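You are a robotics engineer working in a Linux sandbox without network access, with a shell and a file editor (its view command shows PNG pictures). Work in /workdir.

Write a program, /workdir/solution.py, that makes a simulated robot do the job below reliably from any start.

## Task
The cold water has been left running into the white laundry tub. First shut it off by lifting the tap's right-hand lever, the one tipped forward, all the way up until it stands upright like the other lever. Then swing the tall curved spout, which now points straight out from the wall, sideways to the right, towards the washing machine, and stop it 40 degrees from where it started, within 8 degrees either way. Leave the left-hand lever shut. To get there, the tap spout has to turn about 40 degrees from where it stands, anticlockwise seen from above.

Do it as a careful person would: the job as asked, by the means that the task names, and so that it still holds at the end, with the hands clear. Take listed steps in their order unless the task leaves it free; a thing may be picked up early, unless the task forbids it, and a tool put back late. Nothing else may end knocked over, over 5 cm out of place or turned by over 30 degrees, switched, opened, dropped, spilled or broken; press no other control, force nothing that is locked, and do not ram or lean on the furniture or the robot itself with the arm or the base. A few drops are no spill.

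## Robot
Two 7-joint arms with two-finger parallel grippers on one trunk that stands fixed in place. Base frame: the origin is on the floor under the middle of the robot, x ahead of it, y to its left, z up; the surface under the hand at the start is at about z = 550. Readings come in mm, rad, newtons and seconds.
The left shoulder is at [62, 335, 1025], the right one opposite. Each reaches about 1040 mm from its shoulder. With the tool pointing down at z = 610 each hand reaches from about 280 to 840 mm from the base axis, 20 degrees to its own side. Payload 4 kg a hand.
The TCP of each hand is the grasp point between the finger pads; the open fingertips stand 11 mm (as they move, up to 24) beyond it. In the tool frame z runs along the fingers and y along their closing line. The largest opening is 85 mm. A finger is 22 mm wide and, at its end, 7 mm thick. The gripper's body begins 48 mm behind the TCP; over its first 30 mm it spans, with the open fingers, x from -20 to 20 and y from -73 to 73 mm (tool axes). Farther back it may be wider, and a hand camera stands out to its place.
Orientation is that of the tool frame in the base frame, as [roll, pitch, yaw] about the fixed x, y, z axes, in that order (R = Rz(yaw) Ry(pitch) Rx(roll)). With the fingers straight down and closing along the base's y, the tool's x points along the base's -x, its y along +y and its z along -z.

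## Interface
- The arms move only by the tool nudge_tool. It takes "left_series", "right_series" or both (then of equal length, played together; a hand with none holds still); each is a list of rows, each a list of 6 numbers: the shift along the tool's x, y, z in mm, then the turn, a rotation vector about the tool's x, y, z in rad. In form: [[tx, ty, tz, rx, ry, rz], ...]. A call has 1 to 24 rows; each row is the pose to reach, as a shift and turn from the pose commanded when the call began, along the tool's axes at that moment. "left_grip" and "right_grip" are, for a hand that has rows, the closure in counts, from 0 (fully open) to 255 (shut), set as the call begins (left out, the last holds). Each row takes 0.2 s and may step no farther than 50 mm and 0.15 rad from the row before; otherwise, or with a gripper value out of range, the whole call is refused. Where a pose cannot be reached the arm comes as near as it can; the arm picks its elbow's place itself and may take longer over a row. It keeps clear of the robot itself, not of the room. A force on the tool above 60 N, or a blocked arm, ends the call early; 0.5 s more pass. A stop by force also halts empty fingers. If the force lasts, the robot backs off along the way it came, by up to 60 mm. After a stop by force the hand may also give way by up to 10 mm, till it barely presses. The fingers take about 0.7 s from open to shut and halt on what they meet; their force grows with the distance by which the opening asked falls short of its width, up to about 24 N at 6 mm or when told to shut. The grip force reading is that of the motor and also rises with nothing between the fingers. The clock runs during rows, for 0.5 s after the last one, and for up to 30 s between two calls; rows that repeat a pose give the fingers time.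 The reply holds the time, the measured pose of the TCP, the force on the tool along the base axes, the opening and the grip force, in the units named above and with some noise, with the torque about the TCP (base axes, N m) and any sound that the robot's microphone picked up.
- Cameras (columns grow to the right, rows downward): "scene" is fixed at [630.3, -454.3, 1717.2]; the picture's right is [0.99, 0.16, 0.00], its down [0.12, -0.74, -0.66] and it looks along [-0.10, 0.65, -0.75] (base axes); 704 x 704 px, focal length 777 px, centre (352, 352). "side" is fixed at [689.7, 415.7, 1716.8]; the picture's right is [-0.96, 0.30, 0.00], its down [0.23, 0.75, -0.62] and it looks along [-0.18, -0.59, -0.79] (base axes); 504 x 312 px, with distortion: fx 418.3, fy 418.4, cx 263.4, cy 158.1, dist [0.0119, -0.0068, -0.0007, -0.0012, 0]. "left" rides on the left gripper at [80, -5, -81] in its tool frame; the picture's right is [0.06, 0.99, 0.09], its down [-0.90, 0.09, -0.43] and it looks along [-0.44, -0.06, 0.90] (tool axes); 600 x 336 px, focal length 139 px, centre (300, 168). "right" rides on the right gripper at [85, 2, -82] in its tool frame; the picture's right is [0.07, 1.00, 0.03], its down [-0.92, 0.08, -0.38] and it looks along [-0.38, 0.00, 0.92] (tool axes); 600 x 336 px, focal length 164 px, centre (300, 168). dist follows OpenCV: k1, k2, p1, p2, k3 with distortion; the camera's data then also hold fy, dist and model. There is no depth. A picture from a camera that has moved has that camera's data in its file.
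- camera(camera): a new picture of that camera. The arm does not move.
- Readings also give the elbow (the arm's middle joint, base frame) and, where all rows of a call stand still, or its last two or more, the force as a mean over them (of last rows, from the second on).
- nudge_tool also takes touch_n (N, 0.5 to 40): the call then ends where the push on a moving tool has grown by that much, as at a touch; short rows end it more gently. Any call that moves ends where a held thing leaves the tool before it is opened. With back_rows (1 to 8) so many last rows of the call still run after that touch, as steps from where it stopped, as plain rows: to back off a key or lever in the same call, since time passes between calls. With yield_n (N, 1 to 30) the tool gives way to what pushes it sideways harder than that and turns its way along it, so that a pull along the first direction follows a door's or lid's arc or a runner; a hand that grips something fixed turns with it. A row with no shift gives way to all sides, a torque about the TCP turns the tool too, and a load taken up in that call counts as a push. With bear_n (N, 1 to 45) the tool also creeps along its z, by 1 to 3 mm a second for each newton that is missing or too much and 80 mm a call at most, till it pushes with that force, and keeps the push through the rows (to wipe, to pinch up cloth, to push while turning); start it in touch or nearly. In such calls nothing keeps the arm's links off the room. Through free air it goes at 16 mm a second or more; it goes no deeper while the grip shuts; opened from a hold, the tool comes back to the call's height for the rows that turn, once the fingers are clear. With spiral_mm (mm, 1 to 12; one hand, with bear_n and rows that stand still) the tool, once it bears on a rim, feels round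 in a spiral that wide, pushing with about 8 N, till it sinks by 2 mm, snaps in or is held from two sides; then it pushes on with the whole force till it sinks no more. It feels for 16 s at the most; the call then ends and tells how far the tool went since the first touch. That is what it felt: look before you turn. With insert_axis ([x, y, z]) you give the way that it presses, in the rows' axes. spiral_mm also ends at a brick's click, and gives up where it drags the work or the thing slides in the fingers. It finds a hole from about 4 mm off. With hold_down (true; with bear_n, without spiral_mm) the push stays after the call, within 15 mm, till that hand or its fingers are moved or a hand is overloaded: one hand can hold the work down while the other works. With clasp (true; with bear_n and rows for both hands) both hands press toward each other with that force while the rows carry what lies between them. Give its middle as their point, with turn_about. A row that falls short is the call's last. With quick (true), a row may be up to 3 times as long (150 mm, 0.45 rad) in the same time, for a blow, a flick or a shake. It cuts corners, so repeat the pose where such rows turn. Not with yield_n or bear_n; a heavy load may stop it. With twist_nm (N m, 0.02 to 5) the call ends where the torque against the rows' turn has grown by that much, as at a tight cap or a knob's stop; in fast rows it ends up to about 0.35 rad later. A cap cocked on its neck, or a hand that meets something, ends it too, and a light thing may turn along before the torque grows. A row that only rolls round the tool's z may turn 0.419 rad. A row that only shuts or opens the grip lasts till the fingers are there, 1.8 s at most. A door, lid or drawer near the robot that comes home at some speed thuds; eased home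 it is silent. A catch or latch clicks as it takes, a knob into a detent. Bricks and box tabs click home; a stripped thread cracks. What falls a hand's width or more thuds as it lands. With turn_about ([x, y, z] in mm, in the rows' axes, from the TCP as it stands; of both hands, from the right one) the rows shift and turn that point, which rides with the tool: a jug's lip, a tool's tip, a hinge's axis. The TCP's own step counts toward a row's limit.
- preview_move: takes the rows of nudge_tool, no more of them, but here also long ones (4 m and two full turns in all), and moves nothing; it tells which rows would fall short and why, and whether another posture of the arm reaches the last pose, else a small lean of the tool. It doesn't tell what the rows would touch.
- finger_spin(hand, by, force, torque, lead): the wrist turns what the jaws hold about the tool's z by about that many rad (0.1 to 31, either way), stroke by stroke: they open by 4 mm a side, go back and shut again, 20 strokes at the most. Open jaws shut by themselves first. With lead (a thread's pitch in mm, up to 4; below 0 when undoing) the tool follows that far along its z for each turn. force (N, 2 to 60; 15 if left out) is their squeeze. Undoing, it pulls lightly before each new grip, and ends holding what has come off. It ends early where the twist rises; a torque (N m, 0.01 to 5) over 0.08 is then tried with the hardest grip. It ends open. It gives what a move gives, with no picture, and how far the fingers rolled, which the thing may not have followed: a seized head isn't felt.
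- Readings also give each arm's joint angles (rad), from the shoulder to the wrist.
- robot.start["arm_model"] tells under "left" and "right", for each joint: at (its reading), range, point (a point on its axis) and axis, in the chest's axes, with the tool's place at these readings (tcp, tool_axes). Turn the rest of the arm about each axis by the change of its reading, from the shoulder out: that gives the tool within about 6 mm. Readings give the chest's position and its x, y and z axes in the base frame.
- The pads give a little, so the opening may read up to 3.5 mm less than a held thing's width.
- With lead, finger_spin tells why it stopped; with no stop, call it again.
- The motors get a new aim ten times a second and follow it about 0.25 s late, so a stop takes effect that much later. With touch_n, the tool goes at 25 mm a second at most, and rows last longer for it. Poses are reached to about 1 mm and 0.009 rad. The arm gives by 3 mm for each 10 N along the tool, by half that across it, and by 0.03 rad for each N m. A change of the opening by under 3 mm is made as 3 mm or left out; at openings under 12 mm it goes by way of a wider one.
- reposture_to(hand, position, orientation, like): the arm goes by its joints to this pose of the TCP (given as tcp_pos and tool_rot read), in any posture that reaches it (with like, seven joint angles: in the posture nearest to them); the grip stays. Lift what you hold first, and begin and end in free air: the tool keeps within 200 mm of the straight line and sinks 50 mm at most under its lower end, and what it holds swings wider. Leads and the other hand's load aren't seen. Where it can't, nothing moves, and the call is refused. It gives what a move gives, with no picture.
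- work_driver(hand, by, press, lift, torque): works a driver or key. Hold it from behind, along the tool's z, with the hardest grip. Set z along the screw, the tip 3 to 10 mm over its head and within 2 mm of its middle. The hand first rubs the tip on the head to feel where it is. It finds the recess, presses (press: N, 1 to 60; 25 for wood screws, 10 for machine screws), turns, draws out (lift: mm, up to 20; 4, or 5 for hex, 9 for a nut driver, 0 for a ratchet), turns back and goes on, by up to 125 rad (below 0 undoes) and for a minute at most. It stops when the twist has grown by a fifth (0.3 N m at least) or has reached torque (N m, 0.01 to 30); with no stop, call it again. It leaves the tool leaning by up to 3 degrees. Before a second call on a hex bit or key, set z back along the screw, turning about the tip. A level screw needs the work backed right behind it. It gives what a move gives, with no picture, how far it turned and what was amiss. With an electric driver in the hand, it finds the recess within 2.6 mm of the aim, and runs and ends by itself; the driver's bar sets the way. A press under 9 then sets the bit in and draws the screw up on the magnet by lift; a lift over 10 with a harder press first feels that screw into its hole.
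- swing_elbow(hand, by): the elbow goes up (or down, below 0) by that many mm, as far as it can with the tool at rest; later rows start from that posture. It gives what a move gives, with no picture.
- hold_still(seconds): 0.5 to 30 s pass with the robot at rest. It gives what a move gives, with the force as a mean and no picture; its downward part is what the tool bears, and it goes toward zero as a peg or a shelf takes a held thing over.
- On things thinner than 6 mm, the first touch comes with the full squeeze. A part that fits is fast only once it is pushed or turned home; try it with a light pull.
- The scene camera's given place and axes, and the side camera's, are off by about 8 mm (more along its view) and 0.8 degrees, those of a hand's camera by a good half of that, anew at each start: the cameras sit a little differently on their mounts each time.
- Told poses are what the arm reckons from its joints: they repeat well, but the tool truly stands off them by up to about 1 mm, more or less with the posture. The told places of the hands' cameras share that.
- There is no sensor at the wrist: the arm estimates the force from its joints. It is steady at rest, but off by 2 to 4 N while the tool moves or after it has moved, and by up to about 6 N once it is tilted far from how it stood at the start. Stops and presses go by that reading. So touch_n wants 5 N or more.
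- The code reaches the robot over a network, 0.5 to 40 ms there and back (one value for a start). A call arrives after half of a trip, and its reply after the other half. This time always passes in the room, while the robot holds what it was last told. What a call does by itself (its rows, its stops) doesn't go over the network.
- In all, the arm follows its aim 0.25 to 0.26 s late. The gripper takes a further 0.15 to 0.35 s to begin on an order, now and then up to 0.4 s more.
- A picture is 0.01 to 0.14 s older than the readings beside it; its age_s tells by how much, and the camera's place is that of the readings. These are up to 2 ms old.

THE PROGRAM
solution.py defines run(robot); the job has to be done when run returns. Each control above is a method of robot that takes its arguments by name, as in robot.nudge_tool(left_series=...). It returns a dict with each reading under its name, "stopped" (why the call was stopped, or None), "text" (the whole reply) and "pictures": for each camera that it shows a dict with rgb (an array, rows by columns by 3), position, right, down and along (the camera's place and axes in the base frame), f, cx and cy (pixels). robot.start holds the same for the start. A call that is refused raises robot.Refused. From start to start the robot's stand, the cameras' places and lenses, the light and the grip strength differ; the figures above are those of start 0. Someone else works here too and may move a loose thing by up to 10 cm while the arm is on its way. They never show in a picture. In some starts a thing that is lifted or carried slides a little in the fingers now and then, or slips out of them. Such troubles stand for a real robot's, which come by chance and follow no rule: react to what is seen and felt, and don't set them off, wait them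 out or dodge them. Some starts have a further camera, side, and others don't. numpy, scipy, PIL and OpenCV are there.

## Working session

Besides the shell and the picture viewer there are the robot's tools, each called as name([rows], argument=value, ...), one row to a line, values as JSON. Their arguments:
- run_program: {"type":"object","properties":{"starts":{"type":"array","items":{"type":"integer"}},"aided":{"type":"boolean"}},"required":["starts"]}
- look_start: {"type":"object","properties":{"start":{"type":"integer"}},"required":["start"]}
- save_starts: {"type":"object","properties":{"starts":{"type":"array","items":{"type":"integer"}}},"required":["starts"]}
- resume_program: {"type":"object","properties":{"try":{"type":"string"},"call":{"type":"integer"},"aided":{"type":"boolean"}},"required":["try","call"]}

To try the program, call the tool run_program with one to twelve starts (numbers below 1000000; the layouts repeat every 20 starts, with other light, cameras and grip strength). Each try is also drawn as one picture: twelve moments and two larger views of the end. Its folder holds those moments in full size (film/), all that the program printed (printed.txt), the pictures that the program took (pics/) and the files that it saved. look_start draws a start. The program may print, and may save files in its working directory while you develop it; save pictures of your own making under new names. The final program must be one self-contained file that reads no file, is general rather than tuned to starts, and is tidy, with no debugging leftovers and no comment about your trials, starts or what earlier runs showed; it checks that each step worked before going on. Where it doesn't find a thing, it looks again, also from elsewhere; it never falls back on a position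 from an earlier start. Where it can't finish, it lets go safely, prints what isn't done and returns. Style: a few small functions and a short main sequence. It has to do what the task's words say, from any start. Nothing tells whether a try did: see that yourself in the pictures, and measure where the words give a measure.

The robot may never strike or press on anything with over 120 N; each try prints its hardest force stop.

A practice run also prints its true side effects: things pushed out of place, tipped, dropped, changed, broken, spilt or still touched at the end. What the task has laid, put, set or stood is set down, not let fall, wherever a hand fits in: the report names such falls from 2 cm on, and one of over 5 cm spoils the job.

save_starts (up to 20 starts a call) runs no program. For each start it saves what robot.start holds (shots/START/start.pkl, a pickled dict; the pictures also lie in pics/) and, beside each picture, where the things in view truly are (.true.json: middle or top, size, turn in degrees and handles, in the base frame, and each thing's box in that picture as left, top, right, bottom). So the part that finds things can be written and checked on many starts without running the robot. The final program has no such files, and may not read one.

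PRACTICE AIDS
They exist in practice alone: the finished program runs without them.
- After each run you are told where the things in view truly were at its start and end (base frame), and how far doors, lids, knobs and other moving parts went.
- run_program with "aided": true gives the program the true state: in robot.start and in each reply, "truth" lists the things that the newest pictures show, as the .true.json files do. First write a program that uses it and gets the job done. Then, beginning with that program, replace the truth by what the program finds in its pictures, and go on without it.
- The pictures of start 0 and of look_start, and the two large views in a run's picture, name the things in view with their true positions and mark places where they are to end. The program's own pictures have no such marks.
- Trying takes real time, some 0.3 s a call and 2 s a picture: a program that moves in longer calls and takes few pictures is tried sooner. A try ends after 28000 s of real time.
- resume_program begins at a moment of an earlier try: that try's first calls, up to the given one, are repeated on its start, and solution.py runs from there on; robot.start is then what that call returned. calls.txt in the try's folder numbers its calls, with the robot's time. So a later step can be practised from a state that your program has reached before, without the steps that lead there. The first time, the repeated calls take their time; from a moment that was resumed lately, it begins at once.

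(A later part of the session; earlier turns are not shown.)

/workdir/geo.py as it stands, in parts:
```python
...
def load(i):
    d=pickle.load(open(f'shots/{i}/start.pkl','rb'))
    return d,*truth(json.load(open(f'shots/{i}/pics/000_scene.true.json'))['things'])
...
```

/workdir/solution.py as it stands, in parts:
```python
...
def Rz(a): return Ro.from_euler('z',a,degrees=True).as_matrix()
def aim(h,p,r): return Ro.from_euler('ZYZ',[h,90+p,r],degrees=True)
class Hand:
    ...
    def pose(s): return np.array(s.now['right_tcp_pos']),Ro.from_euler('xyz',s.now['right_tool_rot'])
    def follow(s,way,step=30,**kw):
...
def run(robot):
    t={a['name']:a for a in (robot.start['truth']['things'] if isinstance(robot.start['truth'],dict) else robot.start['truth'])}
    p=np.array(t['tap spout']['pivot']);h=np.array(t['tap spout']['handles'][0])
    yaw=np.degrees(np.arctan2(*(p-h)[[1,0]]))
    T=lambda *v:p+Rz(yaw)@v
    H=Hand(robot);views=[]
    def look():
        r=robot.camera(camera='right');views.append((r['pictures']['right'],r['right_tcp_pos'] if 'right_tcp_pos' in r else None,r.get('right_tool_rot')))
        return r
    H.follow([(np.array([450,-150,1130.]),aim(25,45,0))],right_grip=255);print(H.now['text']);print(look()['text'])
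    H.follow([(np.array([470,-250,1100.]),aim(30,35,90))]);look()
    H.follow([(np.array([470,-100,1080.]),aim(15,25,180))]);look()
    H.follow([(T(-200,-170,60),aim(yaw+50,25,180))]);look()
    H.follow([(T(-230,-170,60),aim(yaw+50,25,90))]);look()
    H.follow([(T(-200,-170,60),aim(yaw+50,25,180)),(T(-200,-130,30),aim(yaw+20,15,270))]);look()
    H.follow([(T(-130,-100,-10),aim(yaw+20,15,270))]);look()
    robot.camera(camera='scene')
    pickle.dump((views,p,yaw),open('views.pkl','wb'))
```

run_program(starts=[0], aided=true)

```text
start 0: the program ran to its end; ended at 23 s after 16 calls; force stops 0; side effects: none; picture: runs/002_start0/film.png
truly, at the start (base frame, mm): cold tap middle [780.0, 4.0, 917.0], turned to 70.0 degrees (shut 0.0, open 85.0); tap spout middle [723.0, 69.0, 1130.0], turned to 0.0 degrees (shut 0.0, open 60.0)
truly, at the end (base frame, mm): cold tap middle [780.0, 4.0, 917.0], turned to 70.0 degrees (shut 0.0, open 85.0); tap spout middle [723.0, 69.0, 1130.0], turned to 0.0 degrees (shut 0.0, open 60.0); hot tap middle [803.0, 130.0, 930.0], turned to 0.0 degrees (shut 0.0, open 85.0); laundry tablet middle [639.0, -330.0, 864.0], turned -86.0 degrees; plug middle [802.0, 278.0, 873.0], turned -73.0 degrees; laundry tablet middle [642.0, -378.0, 864.0], turned -77.0 degrees; laundry tablet tray middle [642.0, -378.0, 859.0], turned -86.0 degrees; laundry tablet middle [646.0, -426.0, 864.0], turned -68.0 degrees; washer hot valve middle [763.0, -422.0, 1088.0], turned to 90.0 degrees (shut 0.0, open 90.0)
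truly, parts that move: cold tap turns from 0 (shut) to 85 (open) degrees: 70 at the start, 70 to 70 on the way, 70 at the end; tap spout turns from 0 (shut) to 60 (open) degrees: 0 at the start, 0 to 0 on the way, 0 at the end; washer hot valve turns from 0 (shut) to 90 (open) degrees: 90 at the start, 90 to 90 on the way, 90 at the end; washing machine soap drawer slides from 0 (shut) to 200 (open) mm: 0 at the start, 0 to 0 on the way, 0 at the end; washer cold valve turns from 0 (shut) to 90 (open) degrees: 90 at the start, 90 to 90 on the way, 90 at the end; hot tap turns from 0 (shut) to 85 (open) degrees: 0 at the start, 0 to 0 on the way, 0 at the end
2.1 None [0.1 0.  0.1] 0.003 [0.696, -0.23, 0.209, 2.072, 0.147, 0.515, 3.009] [-8.9, -395.0, 1435.0] [-2.4, 0.8, 2.3] []
t: 2.1
left_tcp_pos: [353.3, 128.4, 1202.5]
left_tool_rot: [3.141, 0.0, -3.142]
left_force: [-0.8, -0.3, -0.6]
left_torque: [0.11, -0.04, -0.05]
left_width: 85.0
left_grip_force: 0.0
left_joint angles: [0.438, 0.126, -0.194, 1.225, 0.024, 1.794, 2.517]
left_elbow: [109.0, 313.0, 1442.0]
right_tcp_pos: [450.1, -150.0, 1130.1]
right_tool_rot: [-3.141, 0.783, -2.703]
right_force: [-2.4, 0.8, 2.3]
right_torque: [-0.05, 0.08, -0.05]
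right_width: 0.0
right_grip_force: 19.2
right_joint angles: [0.696, -0.23, 0.209, 2.072, 0.147, 0.515, 3.009]
right_elbow: [-8.9, -395.0, 1435.0]
right joints allow a turn about the tool's z of: [6.283, -1.047]
chest position: [0.2, 0.1, 1024.8]
chest axes: [[1.0, 0.0, 0.0], [0.0, 1.0, -0.0001], [0.0, 0.0001, 1.0]]
taken
5.1 None [-0.9  0.4 -0.9] 0.003 [1.051, -0.419, 0.918, 2.314, -0.365, 0.222, 2.391] [-16.1, -477.9, 1411.0] [-3.9, 0.3, 4.1] []
8.5 None [ 0.5 -0.1  0.8] 0.003 [1.932, -0.045, 1.087, 2.436, -1.045, -0.642, 0.716] [72.9, -339.8, 1445.0] [-4.7, -1.5, 3.6] []
11.8 None [ 0.2  1.1 -0.5] 0.011 [0.51, 0.49, 0.602, 2.138, 1.148, -1.047, -0.724] [239.0, -236.8, 1393.9] [-6.4, 1.1, 3.9] []
15.0 None [-0.4 -1.1  0. ] 0.009 [0.709, 0.489, 0.845, 2.246, 1.121, -1.14, 0.855] [218.0, -204.0, 1393.8] [-3.3, 1.1, 5.5] []
19.5 None [0.5 0.3 0. ] 0.007 [0.545, 0.602, 0.372, 2.342, 0.443, -1.201, -1.084] [267.9, -211.2, 1370.0] [-7.1, -0.5, 5.3] []
21.5 None [-0.1  1.3 -0.1] 0.008 [0.709, 0.623, 0.122, 2.313, -0.297, -1.093, -1.585] [250.0, -174.1, 1366.0] [-5.3, -0.5, 3.9] []
22.7 None [ 1.1 -0.6 -0.6] 0.008 [0.653, 0.784, 0.12, 2.075, -0.262, -1.004, -1.576] [300.0, -154.0, 1322.0] [-6.0, -0.1, 4.9] []
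```

```bash
cd /workdir; ls -R runs/002_start0; python3 -c "
import pickle,numpy as np,cv2,glob
v,p,y=pickle.load(open(glob.glob('runs/002_start0/**/views.pkl',recursive=True)[0],'rb'))
ims=[cv2.resize(a[0]['rgb'][:,:,::-1],None,fx=1.6,fy=1.6,interpolation=cv2.INTER_CUBIC) for a in v];ims.append(ims[0]*0)
cv2.imwrite('pics/z.png',np.vstack([np.hstack(ims[r*2:r*2+2]) for r in range(4)]))
"
```

```text
runs/002_start0:
calls.txt
film
film.png
pics
printed.txt
solution.py
views.pkl

runs/002_start0/film:
00_0s.png
01_0s.png
02_5s.png
03_5s.png
04_12s.png
05_12s.png
06_20s.png
07_20s.png
08_23s.png
09_23s.png
10_23s.png
11_23s.png

runs/002_start0/pics:
000_left.json
000_left.png
000_right.json
000_right.png
000_scene.json
000_scene.png
000_side.json
000_side.png
002_right.json
002_right.png
005_right.json
005_right.png
007_right.json
007_right.png
010_right.json
010_right.png
012_right.json
012_right.png
016_right.json
016_right.png
018_right.json
018_right.png
019_scene.json
019_scene.png
```

View /workdir/pics/z.png

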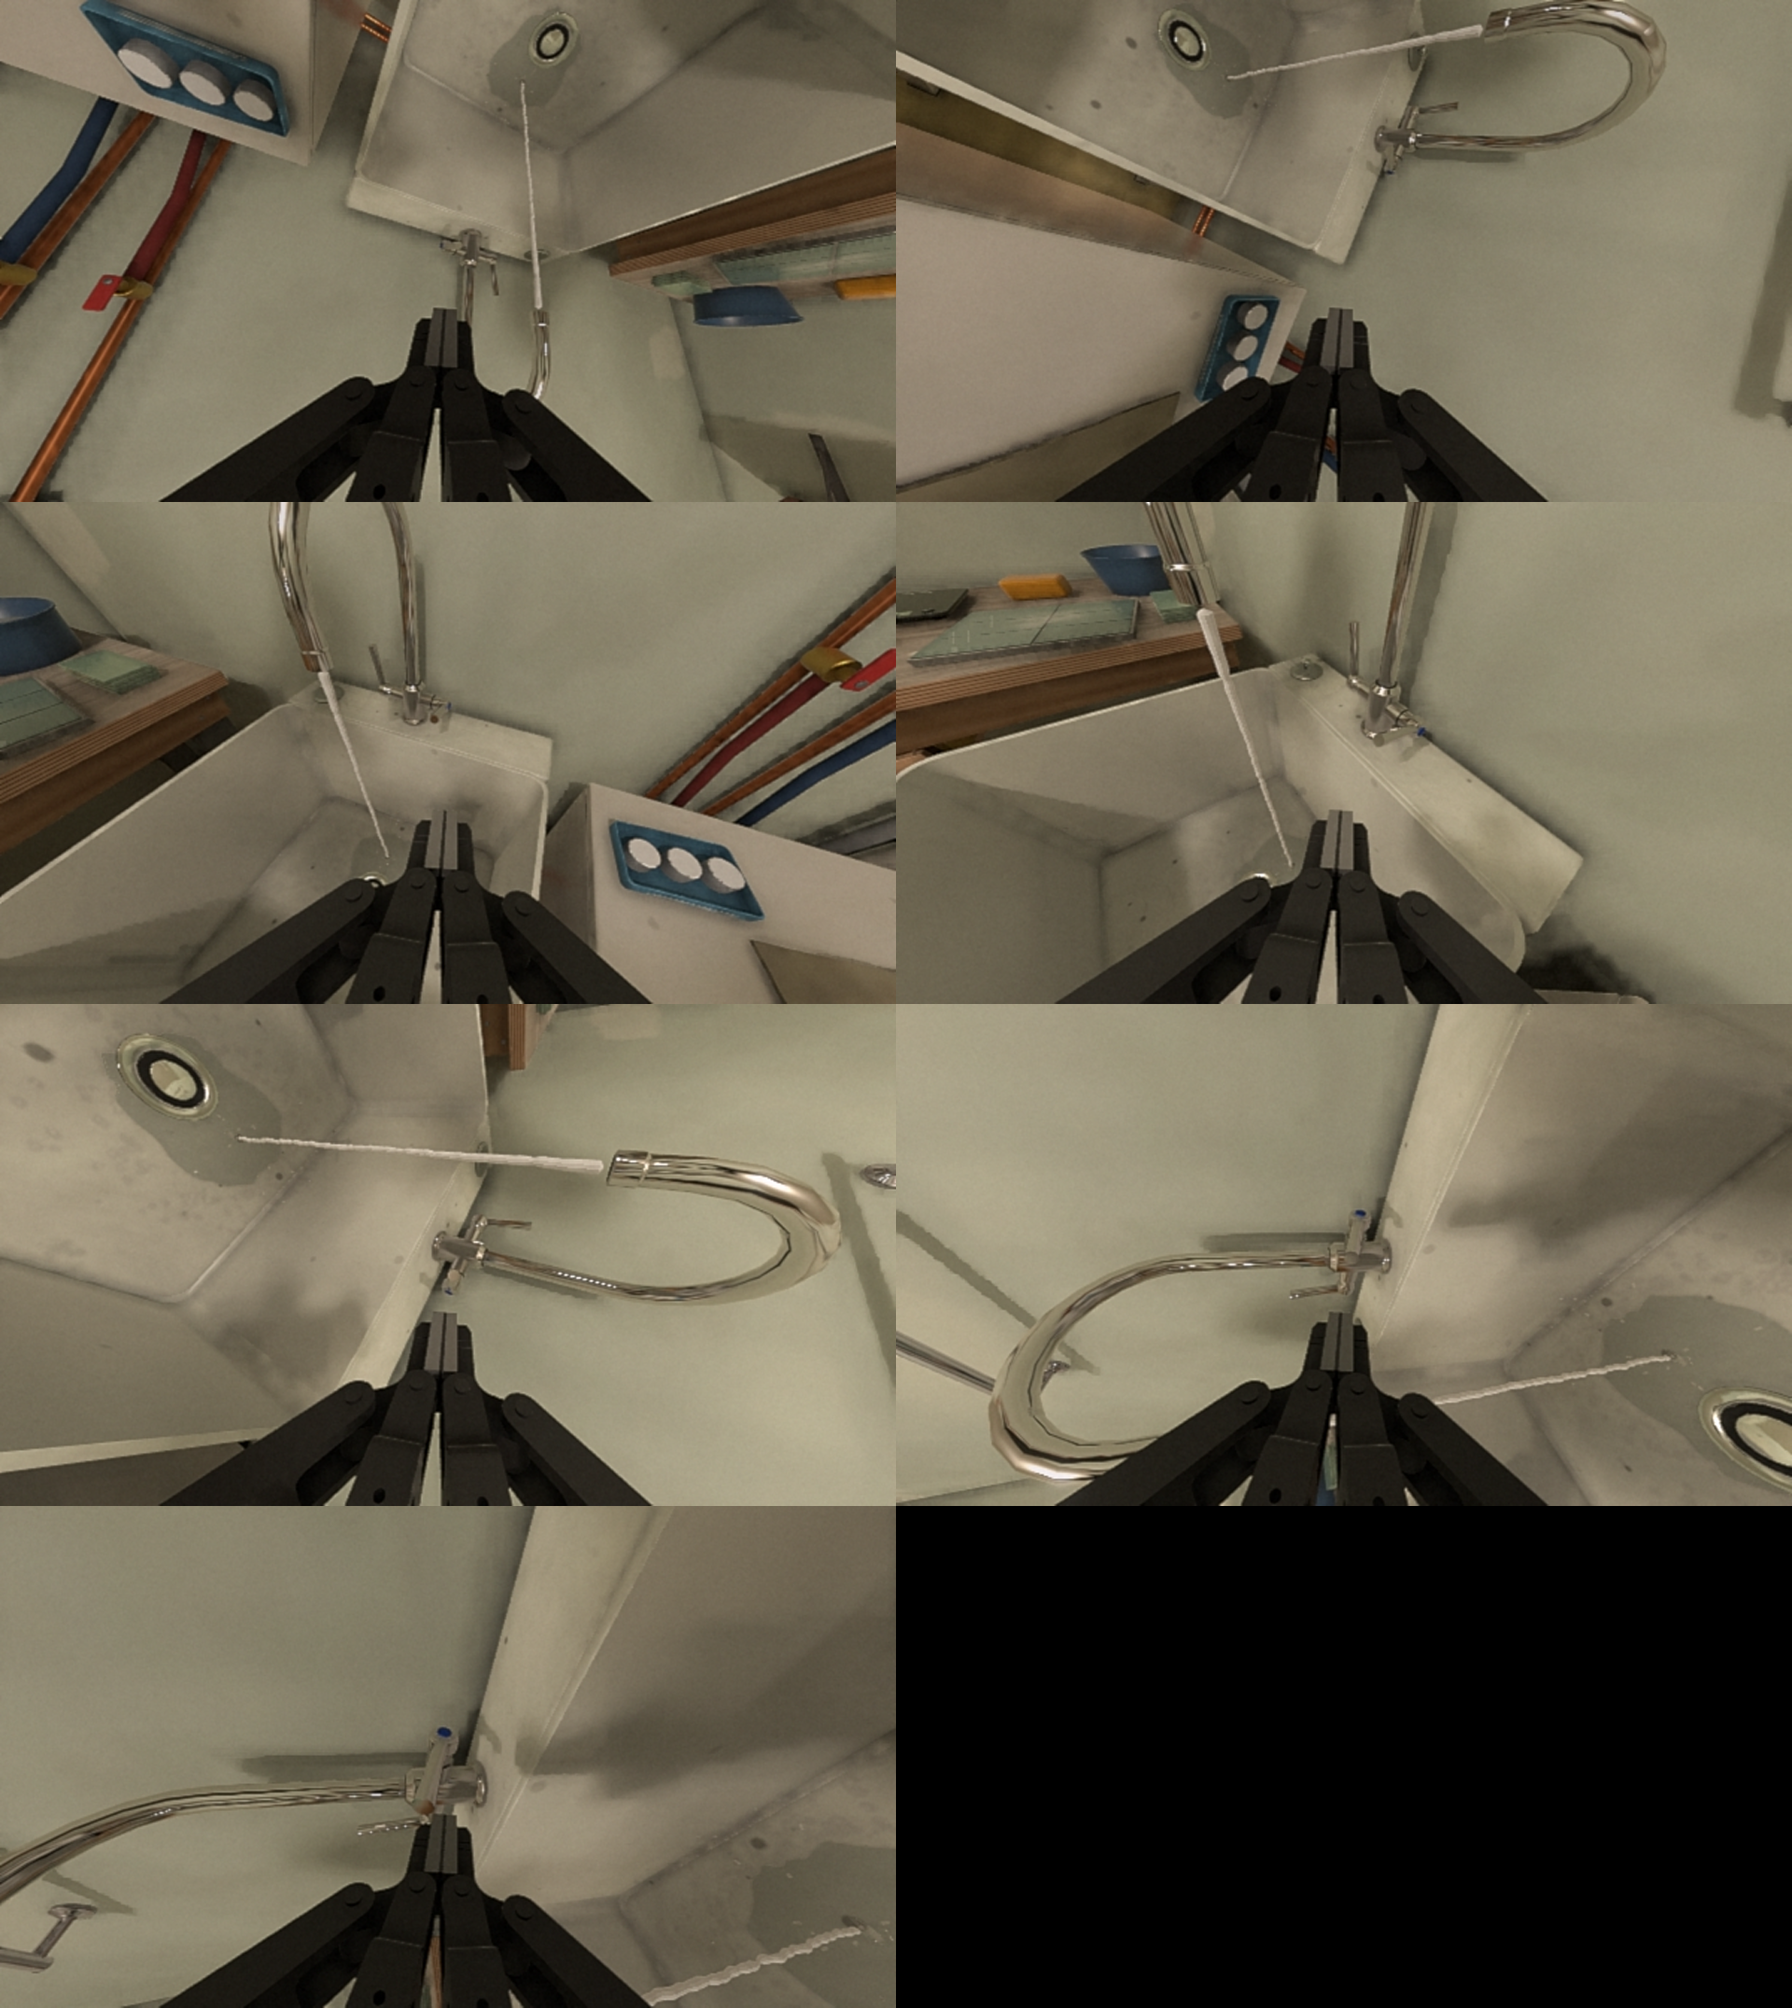

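View /workdir/runs/002_start0/film.png

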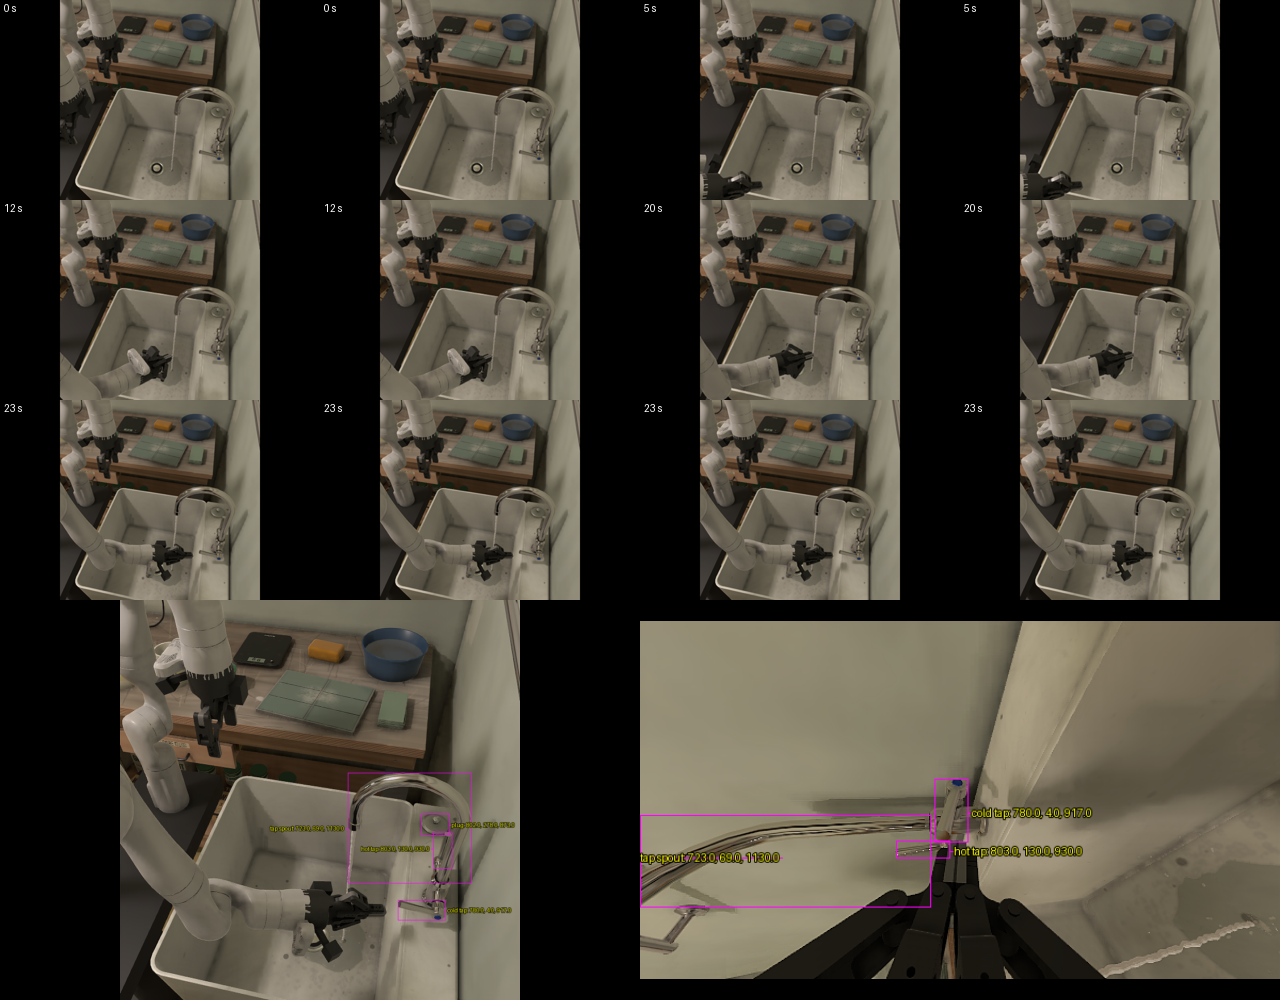

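```bash
cd /workdir; python3 - <<'E'
s=open('solution.py').read()
s=s[:s.index("    H=Hand(robot)")]+'''    H=Hand(robot);views=[]
    def look(name):
        r=robot.camera(camera='right');views.append((name,r['pictures']['right'],r.get('truth')))
    H.follow([(np.array([400,-150,1200.]),aim(20,65,90)),(np.array([480,-140,1170.]),aim(25,15,180))],right_grip=255);look('far')
    H.follow([(np.array([490,-330,1170.]),aim(25,15,180))]);look('far')
    H.follow([(T(-200,-260,70),aim(yaw+45,25,100))]);look('near')
    H.follow([(T(-130,-170,50),aim(yaw+50,20,180))]);look('near')
    H.follow([(T(-170,-130,30),aim(yaw+25,15,270))]);look('near')
    R=aim(yaw+20,15,270)
    def tip(th,r=60):
        th=np.radians(th)
        return T(-r*np.sin(th)-6*np.cos(th),-72,-40+r*np.cos(th)-6*np.sin(th))-R.apply([0,-7,24]),R
    H.follow([tip(88,105)]);look('near')
    H.follow([tip(88)],step=12)
    for a in (70,50,30,10):
        H.follow([tip(th) for th in np.linspace(a+16,a,5)]);print(a)
    H.follow([tip(-10)],step=2,touch_n=12);print(H.now['text'],(H.pose()[0]-tip(0)[0])@Rz(yaw))
    H.follow([(tip(0)[0]-R.apply([0,0,50]),R),(T(-130,-150,40),aim(yaw+35,15,270))]);look('lever')
    H.follow([(T(-280,-150,100),aim(yaw+25,10,225)),(T(-280,-33,143),aim(yaw+20,0,180))],right_grip=0);look('pre')
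    def sp(a,back=0): 
        R=aim(yaw+20+a,0,180)
        return p+Rz(yaw+a)@[-190,0,143]-R.apply([0,0,back]),R
    H.follow([sp(0)],step=15)
    print(robot.nudge_tool(right_series=[[0]*6],right_grip=255)['text'])
    for a in (0,20): H.follow([sp(b) for b in np.linspace(a+2,a+20,10)])
    print(H.now['text'])
    H.now=robot.nudge_tool(right_series=[[0]*6],right_grip=0);print(H.now['text'])
    H.follow([sp(40,100)],step=20);look('post')
    H.follow([(T(-330,-170,130),aim(yaw+30,10,270))]);look('post')
    robot.camera(camera='scene')
    pickle.dump((views,p,yaw),open('views.pkl','wb'))
'''
open('solution.py','w').write(s)
E
```

```text
(no output)
```

run_program(starts=[0,5,11], aided=true)

```text
start 0: the program ran to its end; ended at 49 s after 33 calls; force stops 0; side effects: none; picture: runs/003_start0/film.png
truly, at the start (base frame, mm): cold tap middle [780.0, 4.0, 917.0], turned to 70.0 degrees (shut 0.0, open 85.0); tap spout middle [723.0, 69.0, 1130.0], turned to 0.0 degrees (shut 0.0, open 60.0)
truly, at the end (base frame, mm): cold tap middle [799.0, 3.0, 930.0], turned to -0.0 degrees (shut 0.0, open 85.0); tap spout middle [723.0, 69.0, 1130.0], turned to -0.0 degrees (shut 0.0, open 60.0); laundry tablet middle [639.0, -330.0, 864.0], turned -86.0 degrees; laundry tablet middle [642.0, -378.0, 864.0], turned -77.0 degrees; laundry tablet tray middle [642.0, -378.0, 859.0], turned -86.0 degrees; washer hot valve middle [763.0, -422.0, 1088.0], turned to 90.0 degrees (shut 0.0, open 90.0); hot tap middle [803.0, 130.0, 930.0], turned to 0.0 degrees (shut 0.0, open 85.0); laundry tablet middle [646.0, -426.0, 864.0], turned -68.0 degrees
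truly, parts that move: cold tap turns from 0 (shut) to 85 (open) degrees: 70 at the start, -0 to 70 on the way, -0 at the end; tap spout turns from 0 (shut) to 60 (open) degrees: 0 at the start, 0 to 0 on the way, -0 at the end; washer hot valve turns from 0 (shut) to 90 (open) degrees: 90 at the start, 90 to 90 on the way, 90 at the end; washer cold valve turns from 0 (shut) to 90 (open) degrees: 90 at the start, 90 to 90 on the way, 90 at the end; hot tap turns from 0 (shut) to 85 (open) degrees: 0 at the start, 0 to 0 on the way, 0 at the end; washing machine soap drawer slides from 0 (shut) to 200 (open) mm: 0 at the start, 0 to 0 on the way, 0 at the end
 angles: [3.061, -1.227, 1.616, 2.253, -0.393, -1.766, 0.939]
right_elbow: [454.1, -349.1, 1171.9]
right joints allow a turn about the tool's z of: [4.014, -2.094]
chest position: [0.2, 0.1, 1024.8]
chest axes: [[1.0, 0.0, 0.0], [0.0, 1.0, 0.0], [0.0, 0.0, 1.0]]
hardest press of base, trunk or arm so far: 33 N
40.1 None [-39.7   3.8 -20.4] 0.504 [3.061, -1.236, 1.609, 2.25, -0.389, -1.765, 0.951] [455.1, -350.1, 1169.0] [-6.4, -1.0, 5.4] []
43.4 None [-0.5 -0.   1.4] 0.009 [2.388, -1.382, 1.569, 1.936, 0.187, -0.171, 1.211] [368.0, -604.1, 1109.9] [-7.0, 0.2, 5.1] []
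t: 43.4
left_tcp_pos: [353.3, 128.4, 1202.5]
left_tool_rot: [3.141, 0.0, -3.142]
left_force: [-2.9, 0.8, -0.3]
left_torque: [-0.15, -0.42, 0.02]
left_width: 85.0
left_grip_force: 0.0
left_joint angles: [0.438, 0.126, -0.194, 1.225, 0.024, 1.794, 2.517]
left_elbow: [109.0, 313.0, 1442.0]
right_tcp_pos: [651.2, -50.5, 1094.4]
right_tool_rot: [2.039, -1.562, 2.119]
right_force: [-7.0, 0.2, 5.1]
right_torque: [-0.51, 0.55, -0.82]
right_width: 0.0
right_grip_force: 20.1
right_joint angles: [2.388, -1.382, 1.569, 1.936, 0.187, -0.171, 1.211]
right_elbow: [368.0, -604.1, 1109.9]
right joints allow a turn about the tool's z of: [6.283, -3.316]
chest position: [0.2, 0.1, 1024.8]
chest axes: [[1.0, 0.0, 0.0], [0.0, 1.0, 0.0], [0.0, 0.0, 1.0]]
hardest press of base, trunk or arm so far: 33 N
t: 45.2
left_tcp_pos: [353.4, 128.4, 1202.5]
left_tool_rot: [3.141, -0.002, -3.142]
left_force: [-3.1, 0.9, -0.4]
left_mean force: [-3.04, 0.88, -0.37]
left_torque: [-0.17, -0.45, 0.02]
left_width: 85.0
left_grip_force: 0.0
left_joint angles: [0.438, 0.126, -0.194, 1.223, 0.024, 1.794, 2.517]
left_elbow: [109.0, 313.0, 1442.0]
right_tcp_pos: [651.0, -50.3, 1094.3]
right_tool_rot: [2.054, -1.562, 2.103]
right_force: [-7.1, 0.2, 5.1]
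right_mean force: [-7.08, 0.23, 5.02]
right_torque: [-0.51, 0.54, -0.83]
right_width: 85.0
right_grip_force: 0.0
right_joint angles: [2.388, -1.382, 1.569, 1.936, 0.187, -0.171, 1.211]
right_elbow: [368.0, -604.1, 1109.9]
right joints allow a turn about the tool's z of: [6.283, -3.316]
chest position: [0.2, 0.1, 1024.8]
chest axes: [[1.0, 0.0, 0.0], [0.0, 1.0, 0.0], [0.0, 0.0, 1.0]]
hardest press of base, trunk or arm so far: 33 N
46.7 None [ 0.5 -0.5 -0.4] 0.002 [2.128, -1.424, 1.513, 2.093, 0.215, -0.07, 1.203] [289.0, -676.8, 1092.0] [-5.5, -0.3, 4.0] []
48.7 None [ 70.1 -22.4   6.4] 0.883 [2.302, -1.499, 1.412, 2.529, -0.161, -0.956, 0.831] [348.0, -634.9, 1060.8] [-7.6, -0.4, 5.9] []

start 5: the program ran to its end; ended at 49 s after 33 calls; force stops 0; side effects: none; picture: runs/003_start5/film.png
truly, at the start (base frame, mm): cold tap middle [807.0, -141.0, 918.0], turned to 70.0 degrees (shut 0.0, open 85.0); tap spout middle [756.0, -71.0, 1131.0], turned to 0.0 degrees (shut 0.0, open 60.0)
truly, at the end (base frame, mm): cold tap middle [826.0, -144.0, 931.0], turned to -0.0 degrees (shut 0.0, open 85.0); tap spout middle [768.0, -123.0, 1131.0], turned to 40.1 degrees (shut 0.0, open 60.0); laundry tablet middle [637.0, -462.0, 866.0], turned -91.0 degrees; laundry tablet middle [636.0, -510.0, 866.0], turned -82.0 degrees; laundry tablet tray middle [636.0, -510.0, 861.0], turned -91.0 degrees; washer hot valve middle [753.0, -564.0, 1089.0], turned to 90.0 degrees (shut 0.0, open 90.0); hot tap middle [841.0, -17.0, 931.0], turned to 0.0 degrees (shut 0.0, open 85.0); laundry tablet middle [636.0, -558.0, 866.0], turned -73.0 degrees
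truly, parts that move: cold tap turns from 0 (shut) to 85 (open) degrees: 70 at the start, -0 to 70 on the way, -0 at the end; tap spout turns from 0 (shut) to 60 (open) degrees: 0 at the start, -0.1 to 40.1 on the way, 40.1 at the end; hot tap turns from 0 (shut) to 85 (open) degrees: 0 at the start, 0 to 0 on the way, 0 at the end; washer hot valve turns from 0 (shut) to 90 (open) degrees: 90 at the start, 90 to 90 on the way, 90 at the end; washer cold valve turns from 0 (shut) to 90 (open) degrees: 90 at the start, 90 to 90 on the way, 90 at the end; washing machine soap drawer slides from 0 (shut) to 200 (open) mm: 0 at the start, 0 to 0 on the way, 0 at the end
force: [1.06, 4.19, 2.16]
right_torque: [0.32, 0.14, -0.46]
right_width: 22.4
right_grip_force: 25.9
right_joint angles: [2.901, -1.169, 1.716, 2.199, -0.286, -1.651, 1.225]
right_elbow: [437.1, -410.0, 1195.1]
right joints allow a turn about the tool's z of: [5.236, -2.269]
chest position: [0.1, 0.0, 1024.7]
chest axes: [[1.0, 0.0, 0.0], [0.0, 1.0, 0.0], [0.0, 0.0, 1.0]]
stops so far: 1
40.9 None [-0.7  0.5  0.3] 0.012 [2.37, -1.248, 1.63, 2.251, -0.012, -0.883, 1.251] [353.1, -598.1, 1163.9] [0.7, 7.2, 4.7] []
43.4 None [-0.5 -0.8  0.1] 0.001 [2.131, -1.443, 1.517, 1.895, 0.168, 0.037, 1.265] [290.9, -676.9, 1084.9] [1.2, 7.0, 5.1] []
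t: 43.4
left_tcp_pos: [363.7, 95.2, 1203.5]
left_tool_rot: [3.138, -0.002, 3.14]
left_force: [0.0, 0.5, -0.9]
left_torque: [-0.16, -0.05, -0.01]
left_width: 85.1
left_grip_force: 0.1
left_joint angles: [0.599, 0.194, -0.077, 1.138, 0.016, 1.815, 2.473]
left_elbow: [128.9, 289.0, 1437.9]
right_tcp_pos: [674.3, -184.5, 1094.1]
right_tool_rot: [2.831, -1.571, 1.236]
right_force: [1.2, 7.0, 5.1]
right_torque: [-0.23, 0.39, 0.01]
right_width: 22.4
right_grip_force: 26.4
right_joint angles: [2.131, -1.443, 1.517, 1.895, 0.168, 0.037, 1.265]
right_elbow: [290.9, -676.9, 1084.9]
right joints allow a turn about the tool's z of: [6.283, -2.967]
chest position: [0.1, 0.1, 1024.7]
chest axes: [[1.0, 0.0, 0.0], [0.0, 1.0, -0.0001], [0.0, 0.0001, 1.0]]
stops so far: 1
t: 45.1
left_tcp_pos: [363.8, 95.2, 1203.4]
left_tool_rot: [3.138, -0.003, 3.14]
left_force: [0.1, 0.4, -1.0]
left_mean force: [0.09, 0.51, -0.93]
left_torque: [-0.15, -0.05, -0.01]
left_width: 85.1
left_grip_force: 0.0
left_joint angles: [0.599, 0.194, -0.077, 1.136, 0.016, 1.815, 2.473]
left_elbow: [130.1, 289.0, 1437.8]
right_tcp_pos: [675.0, -184.8, 1092.9]
right_tool_rot: [-2.786, -1.571, 0.562]
right_force: [0.9, 6.4, 1.9]
right_mean force: [1.01, 6.53, 2.64]
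right_torque: [-0.07, 0.25, -0.34]
right_width: 84.8
right_grip_force: 0.0
right_joint angles: [2.131, -1.442, 1.52, 1.901, 0.168, 0.024, 1.264]
right_elbow: [290.9, -676.9, 1084.9]
right joints allow a turn about the tool's z of: [6.283, -2.967]
chest position: [0.1, 0.0, 1024.7]
chest axes: [[1.0, 0.0, 0.0], [0.0, 1.0, 0.0], [0.0, 0.0, 1.0]]
stops so far: 1
46.7 None [-0.5  0.6  0.5] 0.003 [1.883, -1.475, 1.468, 2.002, 0.178, 0.18, 1.257] [199.0, -725.0, 1070.9] [1.4, 6.5, 1.9] []
49.0 None [ 59.9 -25.5   6.6] 0.777 [1.991, -1.637, 1.243, 2.531, -0.452, -0.817, 1.037] [240.0, -710.1, 1003.1] [1.5, 4.4, 2.5] []

start 11: the program ran to its end; ended at 47 s after 35 calls; force stops 0; side effects: none; picture: runs/003_start11/film.png
truly, at the start (base frame, mm): cold tap middle [824.0, 120.0, 908.0], turned to 70.0 degrees (shut 0.0, open 85.0); tap spout middle [761.0, 179.0, 1121.0], turned to 0.0 degrees (shut 0.0, open 60.0)
truly, at the end (base frame, mm): cold tap middle [829.0, 120.0, 916.0], turned to 44.1 degrees (shut 0.0, open 85.0); tap spout middle [761.0, 179.0, 1121.0], turned to 0.0 degrees (shut 0.0, open 60.0); laundry tablet middle [721.0, -228.0, 855.0], turned -80.0 degrees; laundry tablet middle [730.0, -275.0, 855.0], turned -71.0 degrees; laundry tablet tray middle [730.0, -275.0, 850.0], turned -80.0 degrees; hot tap middle [834.0, 248.0, 921.0], turned to 0.0 degrees (shut 0.0, open 85.0); laundry tablet middle [739.0, -322.0, 855.0], turned -62.0 degrees; washer hot valve middle [855.0, -305.0, 1079.0], turned to 90.0 degrees (shut 0.0, open 90.0)
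truly, parts that move: cold tap turns from 0 (shut) to 85 (open) degrees: 70 at the start, 44.1 to 70 on the way, 44.1 at the end; tap spout turns from 0 (shut) to 60 (open) degrees: 0 at the start, 0 to 0 on the way, 0 at the end; washer hot valve turns from 0 (shut) to 90 (open) degrees: 90 at the start, 90 to 90 on the way, 90 at the end; washer cold valve turns from 0 (shut) to 90 (open) degrees: 90 at the start, 90 to 90 on the way, 90 at the end; washing machine soap drawer slides from 0 (shut) to 200 (open) mm: 0 at the start, 0 to 0 on the way, 0 at the end; hot tap turns from 0 (shut) to 85 (open) degrees: 0 at the start, 0 to 0 on the way, 0 at the end
0.888]
right_force: [-0.7, 0.8, 0.5]
right_mean force: [-0.68, 0.71, 0.4]
right_torque: [-0.06, 0.25, -0.14]
right_width: 0.0
right_grip_force: 26.9
right_joint angles: [3.06, -1.274, 1.613, 2.238, -0.347, -1.627, 0.831]
right_elbow: [460.0, -351.0, 1154.2]
right joints allow a turn about the tool's z of: [4.014, -2.269]
chest position: [-0.1, -0.0, 1024.6]
chest axes: [[1.0, 0.0, 0.0], [0.0, 1.0, 0.0], [0.0, 0.0, 1.0]]
37.5 None [-95.2 -54.8 -28. ] 0.627 [3.061, -1.274, 1.614, 2.234, -0.347, -1.623, 0.831] [459.8, -349.9, 1153.9] [-1.6, 0.5, 0.6] []
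40.8 None [-0.4 -0.4 -0.1] 0.005 [2.662, -1.463, 1.566, 1.602, 0.332, 0.007, 1.131] [435.9, -512.2, 1077.1] [0.2, 0.3, 0.0] []
t: 40.8
left_tcp_pos: [324.7, 189.3, 1194.0]
left_tool_rot: [3.142, 0.0, 3.14]
left_force: [0.4, -0.6, 2.0]
left_torque: [0.04, 0.21, -0.15]
left_width: 85.1
left_grip_force: 0.0
left_joint angles: [0.417, -0.019, -0.065, 1.405, -0.002, 1.756, 2.66]
left_elbow: [54.1, 337.8, 1445.0]
right_tcp_pos: [703.1, 51.4, 1083.9]
right_tool_rot: [-0.212, -1.571, -1.799]
right_force: [0.2, 0.3, 0.0]
right_torque: [-0.15, 0.01, -0.09]
right_width: 0.0
right_grip_force: 27.5
right_joint angles: [2.662, -1.463, 1.566, 1.602, 0.332, 0.007, 1.131]
right_elbow: [435.9, -512.2, 1077.1]
right joints allow a turn about the tool's z of: [6.283, -4.538]
chest position: [-0.2, -0.0, 1024.6]
chest axes: [[1.0, 0.0, 0.0001], [0.0, 1.0, 0.0], [-0.0001, 0.0, 1.0]]
t: 42.5
left_tcp_pos: [324.8, 189.3, 1193.9]
left_tool_rot: [3.142, 0.0, 3.14]
left_force: [0.6, -0.6, 1.9]
left_mean force: [0.58, -0.61, 1.92]
left_torque: [0.06, 0.23, -0.16]
left_width: 85.1
left_grip_force: 0.1
left_joint angles: [0.417, -0.019, -0.065, 1.405, -0.002, 1.756, 2.66]
left_elbow: [54.1, 337.8, 1445.0]
right_tcp_pos: [703.3, 51.6, 1084.5]
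right_tool_rot: [-2.983, -1.571, 0.973]
right_force: [0.4, 0.2, -0.5]
right_mean force: [0.32, 0.22, -0.5]
right_torque: [-0.03, -0.03, -0.02]
right_width: 85.1
right_grip_force: 0.1
right_joint angles: [2.662, -1.459, 1.566, 1.602, 0.33, 0.007, 1.129]
right_elbow: [436.0, -511.9, 1078.1]
right joints allow a turn about the tool's z of: [6.283, -4.538]
chest position: [-0.1, -0.0, 1024.6]
chest axes: [[1.0, 0.0, 0.0], [0.0, 1.0, 0.0], [0.0, 0.0, 1.0]]
44.2 None [-0.8  0.7 -0.2] 0.003 [2.423, -1.471, 1.532, 1.81, 0.342, 0.031, 1.121] [382.1, -596.9, 1072.9] [0.4, 0.6, 0.7] []
47.3 None [ 0.1 -0.5 -0.4] 0.004 [2.901, -1.485, 1.203, 2.452, -0.501, -1.684, 0.148] [469.1, -420.8, 1066.8] [0.4, 0.2, 0.4] []
```

```bash
cd /workdir; for s in 0 5 11; do echo $s; grep -E '^[0-9]+\.[0-9] ' runs/003_start$s/printed.txt | cut -c1-190; done
```

```text
0
4.7 None [-0.4  0.5  0.2] 0.002 [0.569, -0.319, 0.243, 2.204, -0.745, 0.267, 1.262] [-46.9, -405.0, 1425.0] [-4.5, -1.2, 4.1] []
6.1 None [-0.6  0.4  0.2] 0.007 [1.452, -0.375, 0.754, 2.443, -0.735, -0.522, 0.846] [49.1, -479.8, 1418.0] [-7.0, -1.7, 3.0] []
8.1 None [-0.1 -0.8  0.2] 0.003 [1.145, -0.768, 1.051, 2.361, -0.6, -0.024, 1.269] [-51.1, -596.0, 1330.9] [-5.9, 0.9, 2.8] []
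11.2 None [ 0.3 -0.   0. ] 0.004 [2.087, -0.824, 1.81, 2.203, 0.283, -0.183, 2.059] [222.0, -588.0, 1314.8] [-4.4, -0.3, 3.9] []
14.0 None [ 0.2  0.8 -1. ] 0.011 [2.386, -1.103, 1.812, 1.981, -0.302, -0.237, 1.415] [340.1, -576.1, 1219.9] [-4.8, -0.2, 5.0] []
17.6 None [-0.5 -0.1 -0.4] 0.006 [2.827, -1.782, 1.281, 2.276, -0.278, -1.627, 0.351] [455.9, -448.0, 943.0] [-4.4, -2.1, 4.0] []
19.0 None [ 1.5 -2.   4.3] 0.01 [2.937, -1.85, 1.47, 2.058, -0.058, -1.559, 0.229] [460.0, -401.1, 915.0] [-5.3, -0.5, 3.8] []
20.4 None [-0.7  1.9 -4.1] 0.005 [2.918, -1.843, 1.468, 1.929, -0.084, -1.41, 0.243] [459.0, -410.0, 917.0] [-6.9, -0.6, 2.4] []
21.9 None [-0.9  0.  -2.7] 0.009 [2.918, -1.801, 1.438, 1.93, -0.14, -1.421, 0.257] [463.1, -409.8, 935.0] [-7.0, -1.6, -4.4] []
23.5 None [ 0.7 -0.5  1.9] 0.011 [2.927, -1.768, 1.393, 1.902, -0.182, -1.414, 0.278] [467.2, -407.9, 949.1] [-7.9, -2.2, -2.5] []
25.0 None [-0.7 -0.6  0.4] 0.006 [2.92, -1.738, 1.381, 1.866, -0.216, -1.37, 0.3] [467.8, -410.9, 961.0] [-8.7, -2.5, -4.1] []
26.5 None [-1.8  0.1  1.2] 0.004 [2.925, -1.714, 1.37, 1.806, -0.239, -1.33, 0.312] [470.1, -408.8, 970.9] [-13.1, -3.6, -3.0] []
29.2 stopped in row 10 (right hand): the force on the tool changed by as much as was asked; the commanded pose now lies on the row's line, as far along as the tool got [-10.4   0.8   5.8] 0.
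31.5 None [ 1.5  0.2 -5.7] 0.008 [2.585, -1.71, 1.323, 2.147, -0.478, -1.126, 0.468] [420.0, -542.0, 972.1] [-5.8, 0.5, 4.6] []
35.6 None [  15.6 -116.3  -49.9] 0.887 [3.005, -1.737, 1.014, 2.531, -0.368, -2.051, 1.108] [473.1, -378.1, 960.9] [-5.3, -1.6, 5.3] []
37.8 None [-31.9 -61.7 -19.4] 0.37 [3.061, -1.225, 1.614, 2.253, -0.396, -1.765, 0.941] [453.9, -348.9, 1173.1] [-6.7, -1.5, 4.6] []
40.1 None [-39.7   3.8 -20.4] 0.504 [3.061, -1.236, 1.609, 2.25, -0.389, -1.765, 0.951] [455.1, -350.1, 1169.0] [-6.4, -1.0, 5.4] []
43.4 None [-0.5 -0.   1.4] 0.009 [2.388, -1.382, 1.569, 1.936, 0.187, -0.171, 1.211] [368.0, -604.1, 1109.9] [-7.0, 0.2, 5.1] []
46.7 None [ 0.5 -0.5 -0.4] 0.002 [2.128, -1.424, 1.513, 2.093, 0.215, -0.07, 1.203] [289.0, -676.8, 1092.0] [-5.5, -0.3, 4.0] []
48.7 None [ 70.1 -22.4   6.4] 0.883 [2.302, -1.499, 1.412, 2.529, -0.161, -0.956, 0.831] [348.0, -634.9, 1060.8] [-7.6, -0.4, 5.9] []
5
4.5 None [ 0.1 -0.1  0.1] 0.002 [0.585, -0.319, 0.255, 2.204, -0.724, 0.262, 1.243] [-46.2, -406.9, 1424.9] [-0.5, 2.3, 1.4] []
5.9 None [ 0.2  0.5 -0.1] 0.004 [1.426, -0.363, 0.742, 2.442, -0.712, -0.511, 0.82] [45.9, -475.1, 1419.9] [2.2, 4.8, 1.9] []
7.9 None [-1.2 -0.6  0.9] 0.004 [1.141, -0.77, 1.044, 2.361, -0.759, -0.024, 1.428] [-52.0, -596.1, 1331.1] [1.0, 2.5, 1.7] []
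10.8 None [ 0.9  0.  -0.5] 0.006 [1.799, -0.97, 1.712, 2.115, 0.225, 0.042, 2.279] [150.1, -662.1, 1267.8] [1.2, 2.0, 1.5] []
13.7 None [ 0.1  0.7 -0.2] 0.009 [2.115, -1.129, 1.796, 1.944, -0.382, -0.052, 1.574] [267.1, -646.1, 1210.0] [0.5, 3.1, 0.8] []
17.2 None [-0.1 -1.8  5.9] 0.022 [2.525, -1.847, 1.183, 2.342, -0.377, -1.52, 0.518] [397.1, -557.2, 916.0] [2.3, 3.1, 0.6] []
19.1 stopped in row 4 (right hand): the arm was blocked; the commanded pose is now the measured one [ 6.2 -2.7 20.9] 0.046 [2.639, -1.843, 1.463, 2.157, -0.089, -1.464, 0.3] [422.0, -516.0, 
20.4 None [ 0.9 -2.6  6.8] 0.014 [2.615, -1.845, 1.468, 2.03, -0.119, -1.314, 0.3] [417.1, -524.9, 917.0] [0.6, 3.3, 1.3] []
21.9 None [ -0.3  -0.2 -10.8] 0.026 [2.628, -1.826, 1.44, 2.021, -0.182, -1.328, 0.3] [421.1, -521.1, 925.0] [1.3, 3.7, 0.6] []
23.4 None [-0.8 -1.  -0.9] 0.005 [2.637, -1.777, 1.403, 2.002, -0.222, -1.328, 0.325] [426.9, -520.2, 945.0] [0.6, 1.1, -6.8] []
24.9 None [-0.7 -0.4  1.6] 0.006 [2.635, -1.742, 1.382, 1.957, -0.264, -1.279, 0.339] [428.8, -522.1, 959.0] [-3.8, -0.2, -6.2] []
26.4 None [-1.2  0.1  2.4] 0.006 [2.642, -1.724, 1.361, 1.895, -0.291, -1.234, 0.367] [431.0, -520.0, 967.0] [-4.2, -0.1, -3.0] []
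28.9 stopped in row 10 (right hand): the force on the tool changed by as much as was asked; the commanded pose now lies on the row's line, as far along as the tool got [-10.6   2.5   7.8] 0.
31.2 None [ 1.3 -0.8 -5.7] 0.005 [2.272, -1.698, 1.337, 2.162, -0.581, -0.946, 0.555] [338.0, -642.9, 977.0] [2.0, 3.6, 3.0] []
33.8 None [  30.7 -122.1  -60.3] 1.023 [2.4, -1.543, 1.241, 2.529, -0.522, -1.497, 0.747] [377.2, -607.0, 1042.0] [0.9, 3.4, 0.8] []
36.9 None [-0.5  0.5  0.3] 0.001 [2.902, -1.169, 1.716, 2.199, -0.286, -1.653, 1.227] [437.0, -408.9, 1194.9] [1.2, 3.9, 1.9] []
40.9 None [-0.7  0.5  0.3] 0.012 [2.37, -1.248, 1.63, 2.251, -0.012, -0.883, 1.251] [353.1, -598.1, 1163.9] [0.7, 7.2, 4.7] []
43.4 None [-0.5 -0.8  0.1] 0.001 [2.131, -1.443, 1.517, 1.895, 0.168, 0.037, 1.265] [290.9, -676.9, 1084.9] [1.2, 7.0, 5.1] []
46.7 None [-0.5  0.6  0.5] 0.003 [1.883, -1.475, 1.468, 2.002, 0.178, 0.18, 1.257] [199.0, -725.0, 1070.9] [1.4, 6.5, 1.9] []
49.0 None [ 59.9 -25.5   6.6] 0.777 [1.991, -1.637, 1.243, 2.531, -0.452, -0.817, 1.037] [240.0, -710.1, 1003.1] [1.5, 4.4, 2.5] []
11
4.5 None [ 0.1 -0.1  0.6] 0.007 [0.627, -0.326, 0.279, 2.208, -0.67, 0.244, 1.185] [-44.0, -412.8, 1423.8] [-1.4, 0.2, -0.4] []
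5.9 None [-0.3  0.1 -0.2] 0.005 [1.337, -0.335, 0.684, 2.443, -0.649, -0.487, 0.737] [35.8, -463.0, 1423.0] [0.6, -0.2, 2.3] []
7.9 None [-0.2  0.1  0.8] 0.008 [1.136, -0.757, 1.049, 2.356, -0.29, -0.01, 0.956] [-51.8, -592.0, 1333.9] [0.7, 1.6, 1.5] []
11.0 None [ 1.8  0.7 -0.4] 0.007 [2.456, -0.881, 1.984, 1.93, 0.499, -0.12, 1.841] [318.0, -522.1, 1297.0] [-1.8, -1.2, 0.4] []
13.7 None [-0.3 -0.7  0.1] 0.006 [2.679, -1.138, 1.944, 1.665, -0.099, -0.084, 1.204] [406.0, -487.1, 1207.0] [-0.8, -0.9, 1.6] []
17.3 None [-0.1 -0.6  0.2] 0.006 [2.941, -1.723, 1.363, 1.969, -0.284, -1.325, 0.339] [470.8, -403.1, 968.0] [-0.2, 0.8, 0.1] []
18.9 None [-4.3 -7.2  9.1] 0.013 [3.061, -1.691, 1.592, 1.766, -0.157, -1.262, 0.096] [478.0, -352.1, 979.9] [-1.1, -0.2, 1.7] []
19.6 None [-44.  -10.6  10.4] 0.015 [3.06, -1.691, 1.59, 1.752, -0.159, -1.244, 0.099] [477.9, -353.0, 979.8] [-1.2, 0.0, 1.1] []
20.3 None [-41.3 -10.8 -10.4] 0.012 [3.058, -1.698, 1.592, 1.738, -0.148, -1.229, 0.094] [477.9, -353.0, 978.2] [0.0, 1.3, 0.6] []
21.0 None [-46.3 -11.8 -28.1] 0.012 [3.056, -1.696, 1.59, 1.73, -0.152, -1.218, 0.098] [478.1, -354.0, 979.1] [-0.2, 0.6, 1.2] []
21.7 None [-57.1 -13.5 -41.2] 0.004 [3.06, -1.691, 1.587, 1.717, -0.159, -1.218, 0.099] [478.1, -352.1, 980.9] [-0.7, 0.4, 0.9] []
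22.4 None [-68.7 -15.4 -46. ] 0.003 [3.06, -1.669, 1.599, 1.698, -0.175, -1.196, 0.087] [479.0, -352.9, 990.1] [-0.6, 0.4, 0.8] []
25.1 None [-22.9  -5.1 -13.6] 0.007 [3.06, -1.616, 1.641, 1.66, -0.209, -1.145, 0.047] [479.9, -352.1, 1012.0] [-3.9, -1.4, -1.2] []
27.1 None [-44.8 -15.2 -27.3] 0.002 [3.058, -1.609, 1.634, 1.625, -0.223, -1.115, 0.061] [480.0, -353.2, 1015.0] [-3.2, -4.0, -1.2] []
28.6 None [-60.6 -18.3 -37.4] 0.014 [3.058, -1.628, 1.592, 1.606, -0.241, -1.107, 0.12] [479.7, -353.0, 1006.8] [-7.2, -3.4, -3.7] []
30.8 None [2.  2.  2.4] 0.007 [2.761, -1.525, 1.543, 1.829, -0.426, -0.799, 0.279] [454.0, -475.0, 1050.0] [-0.7, -0.4, 0.3] []
34.2 None [  5.9 -80.3 -28.5] 0.541 [3.06, -1.267, 1.618, 2.243, -0.353, -1.625, 0.81] [459.1, -350.8, 1157.0] [-0.7, 0.3, 0.6] []
34.9 None [ -79.7 -119.5  -28.2] 0.541 [3.06, -1.278, 1.607, 2.238, -0.349, -1.627, 0.827] [461.0, -351.1, 1152.2] [-0.7, 0.2, 0.7] []
37.5 None [-95.2 -54.8 -28. ] 0.627 [3.061, -1.274, 1.614, 2.234, -0.347, -1.623, 0.831] [459.8, -349.9, 1153.9] [-1.6, 0.5, 0.6] []
40.8 None [-0.4 -0.4 -0.1] 0.005 [2.662, -1.463, 1.566, 1.602, 0.332, 0.007, 1.131] [435.9, -512.2, 1077.1] [0.2, 0.3, 0.0] []
44.2 None [-0.8  0.7 -0.2] 0.003 [2.423, -1.471, 1.532, 1.81, 0.342, 0.031, 1.121] [382.1, -596.9, 1072.9] [0.4, 0.6, 0.7] []
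47.3 None [ 0.1 -0.5 -0.4] 0.004 [2.901, -1.485, 1.203, 2.452, -0.501, -1.684, 0.148] [469.1, -420.8, 1066.8] [0.4, 0.2, 0.4] []
```

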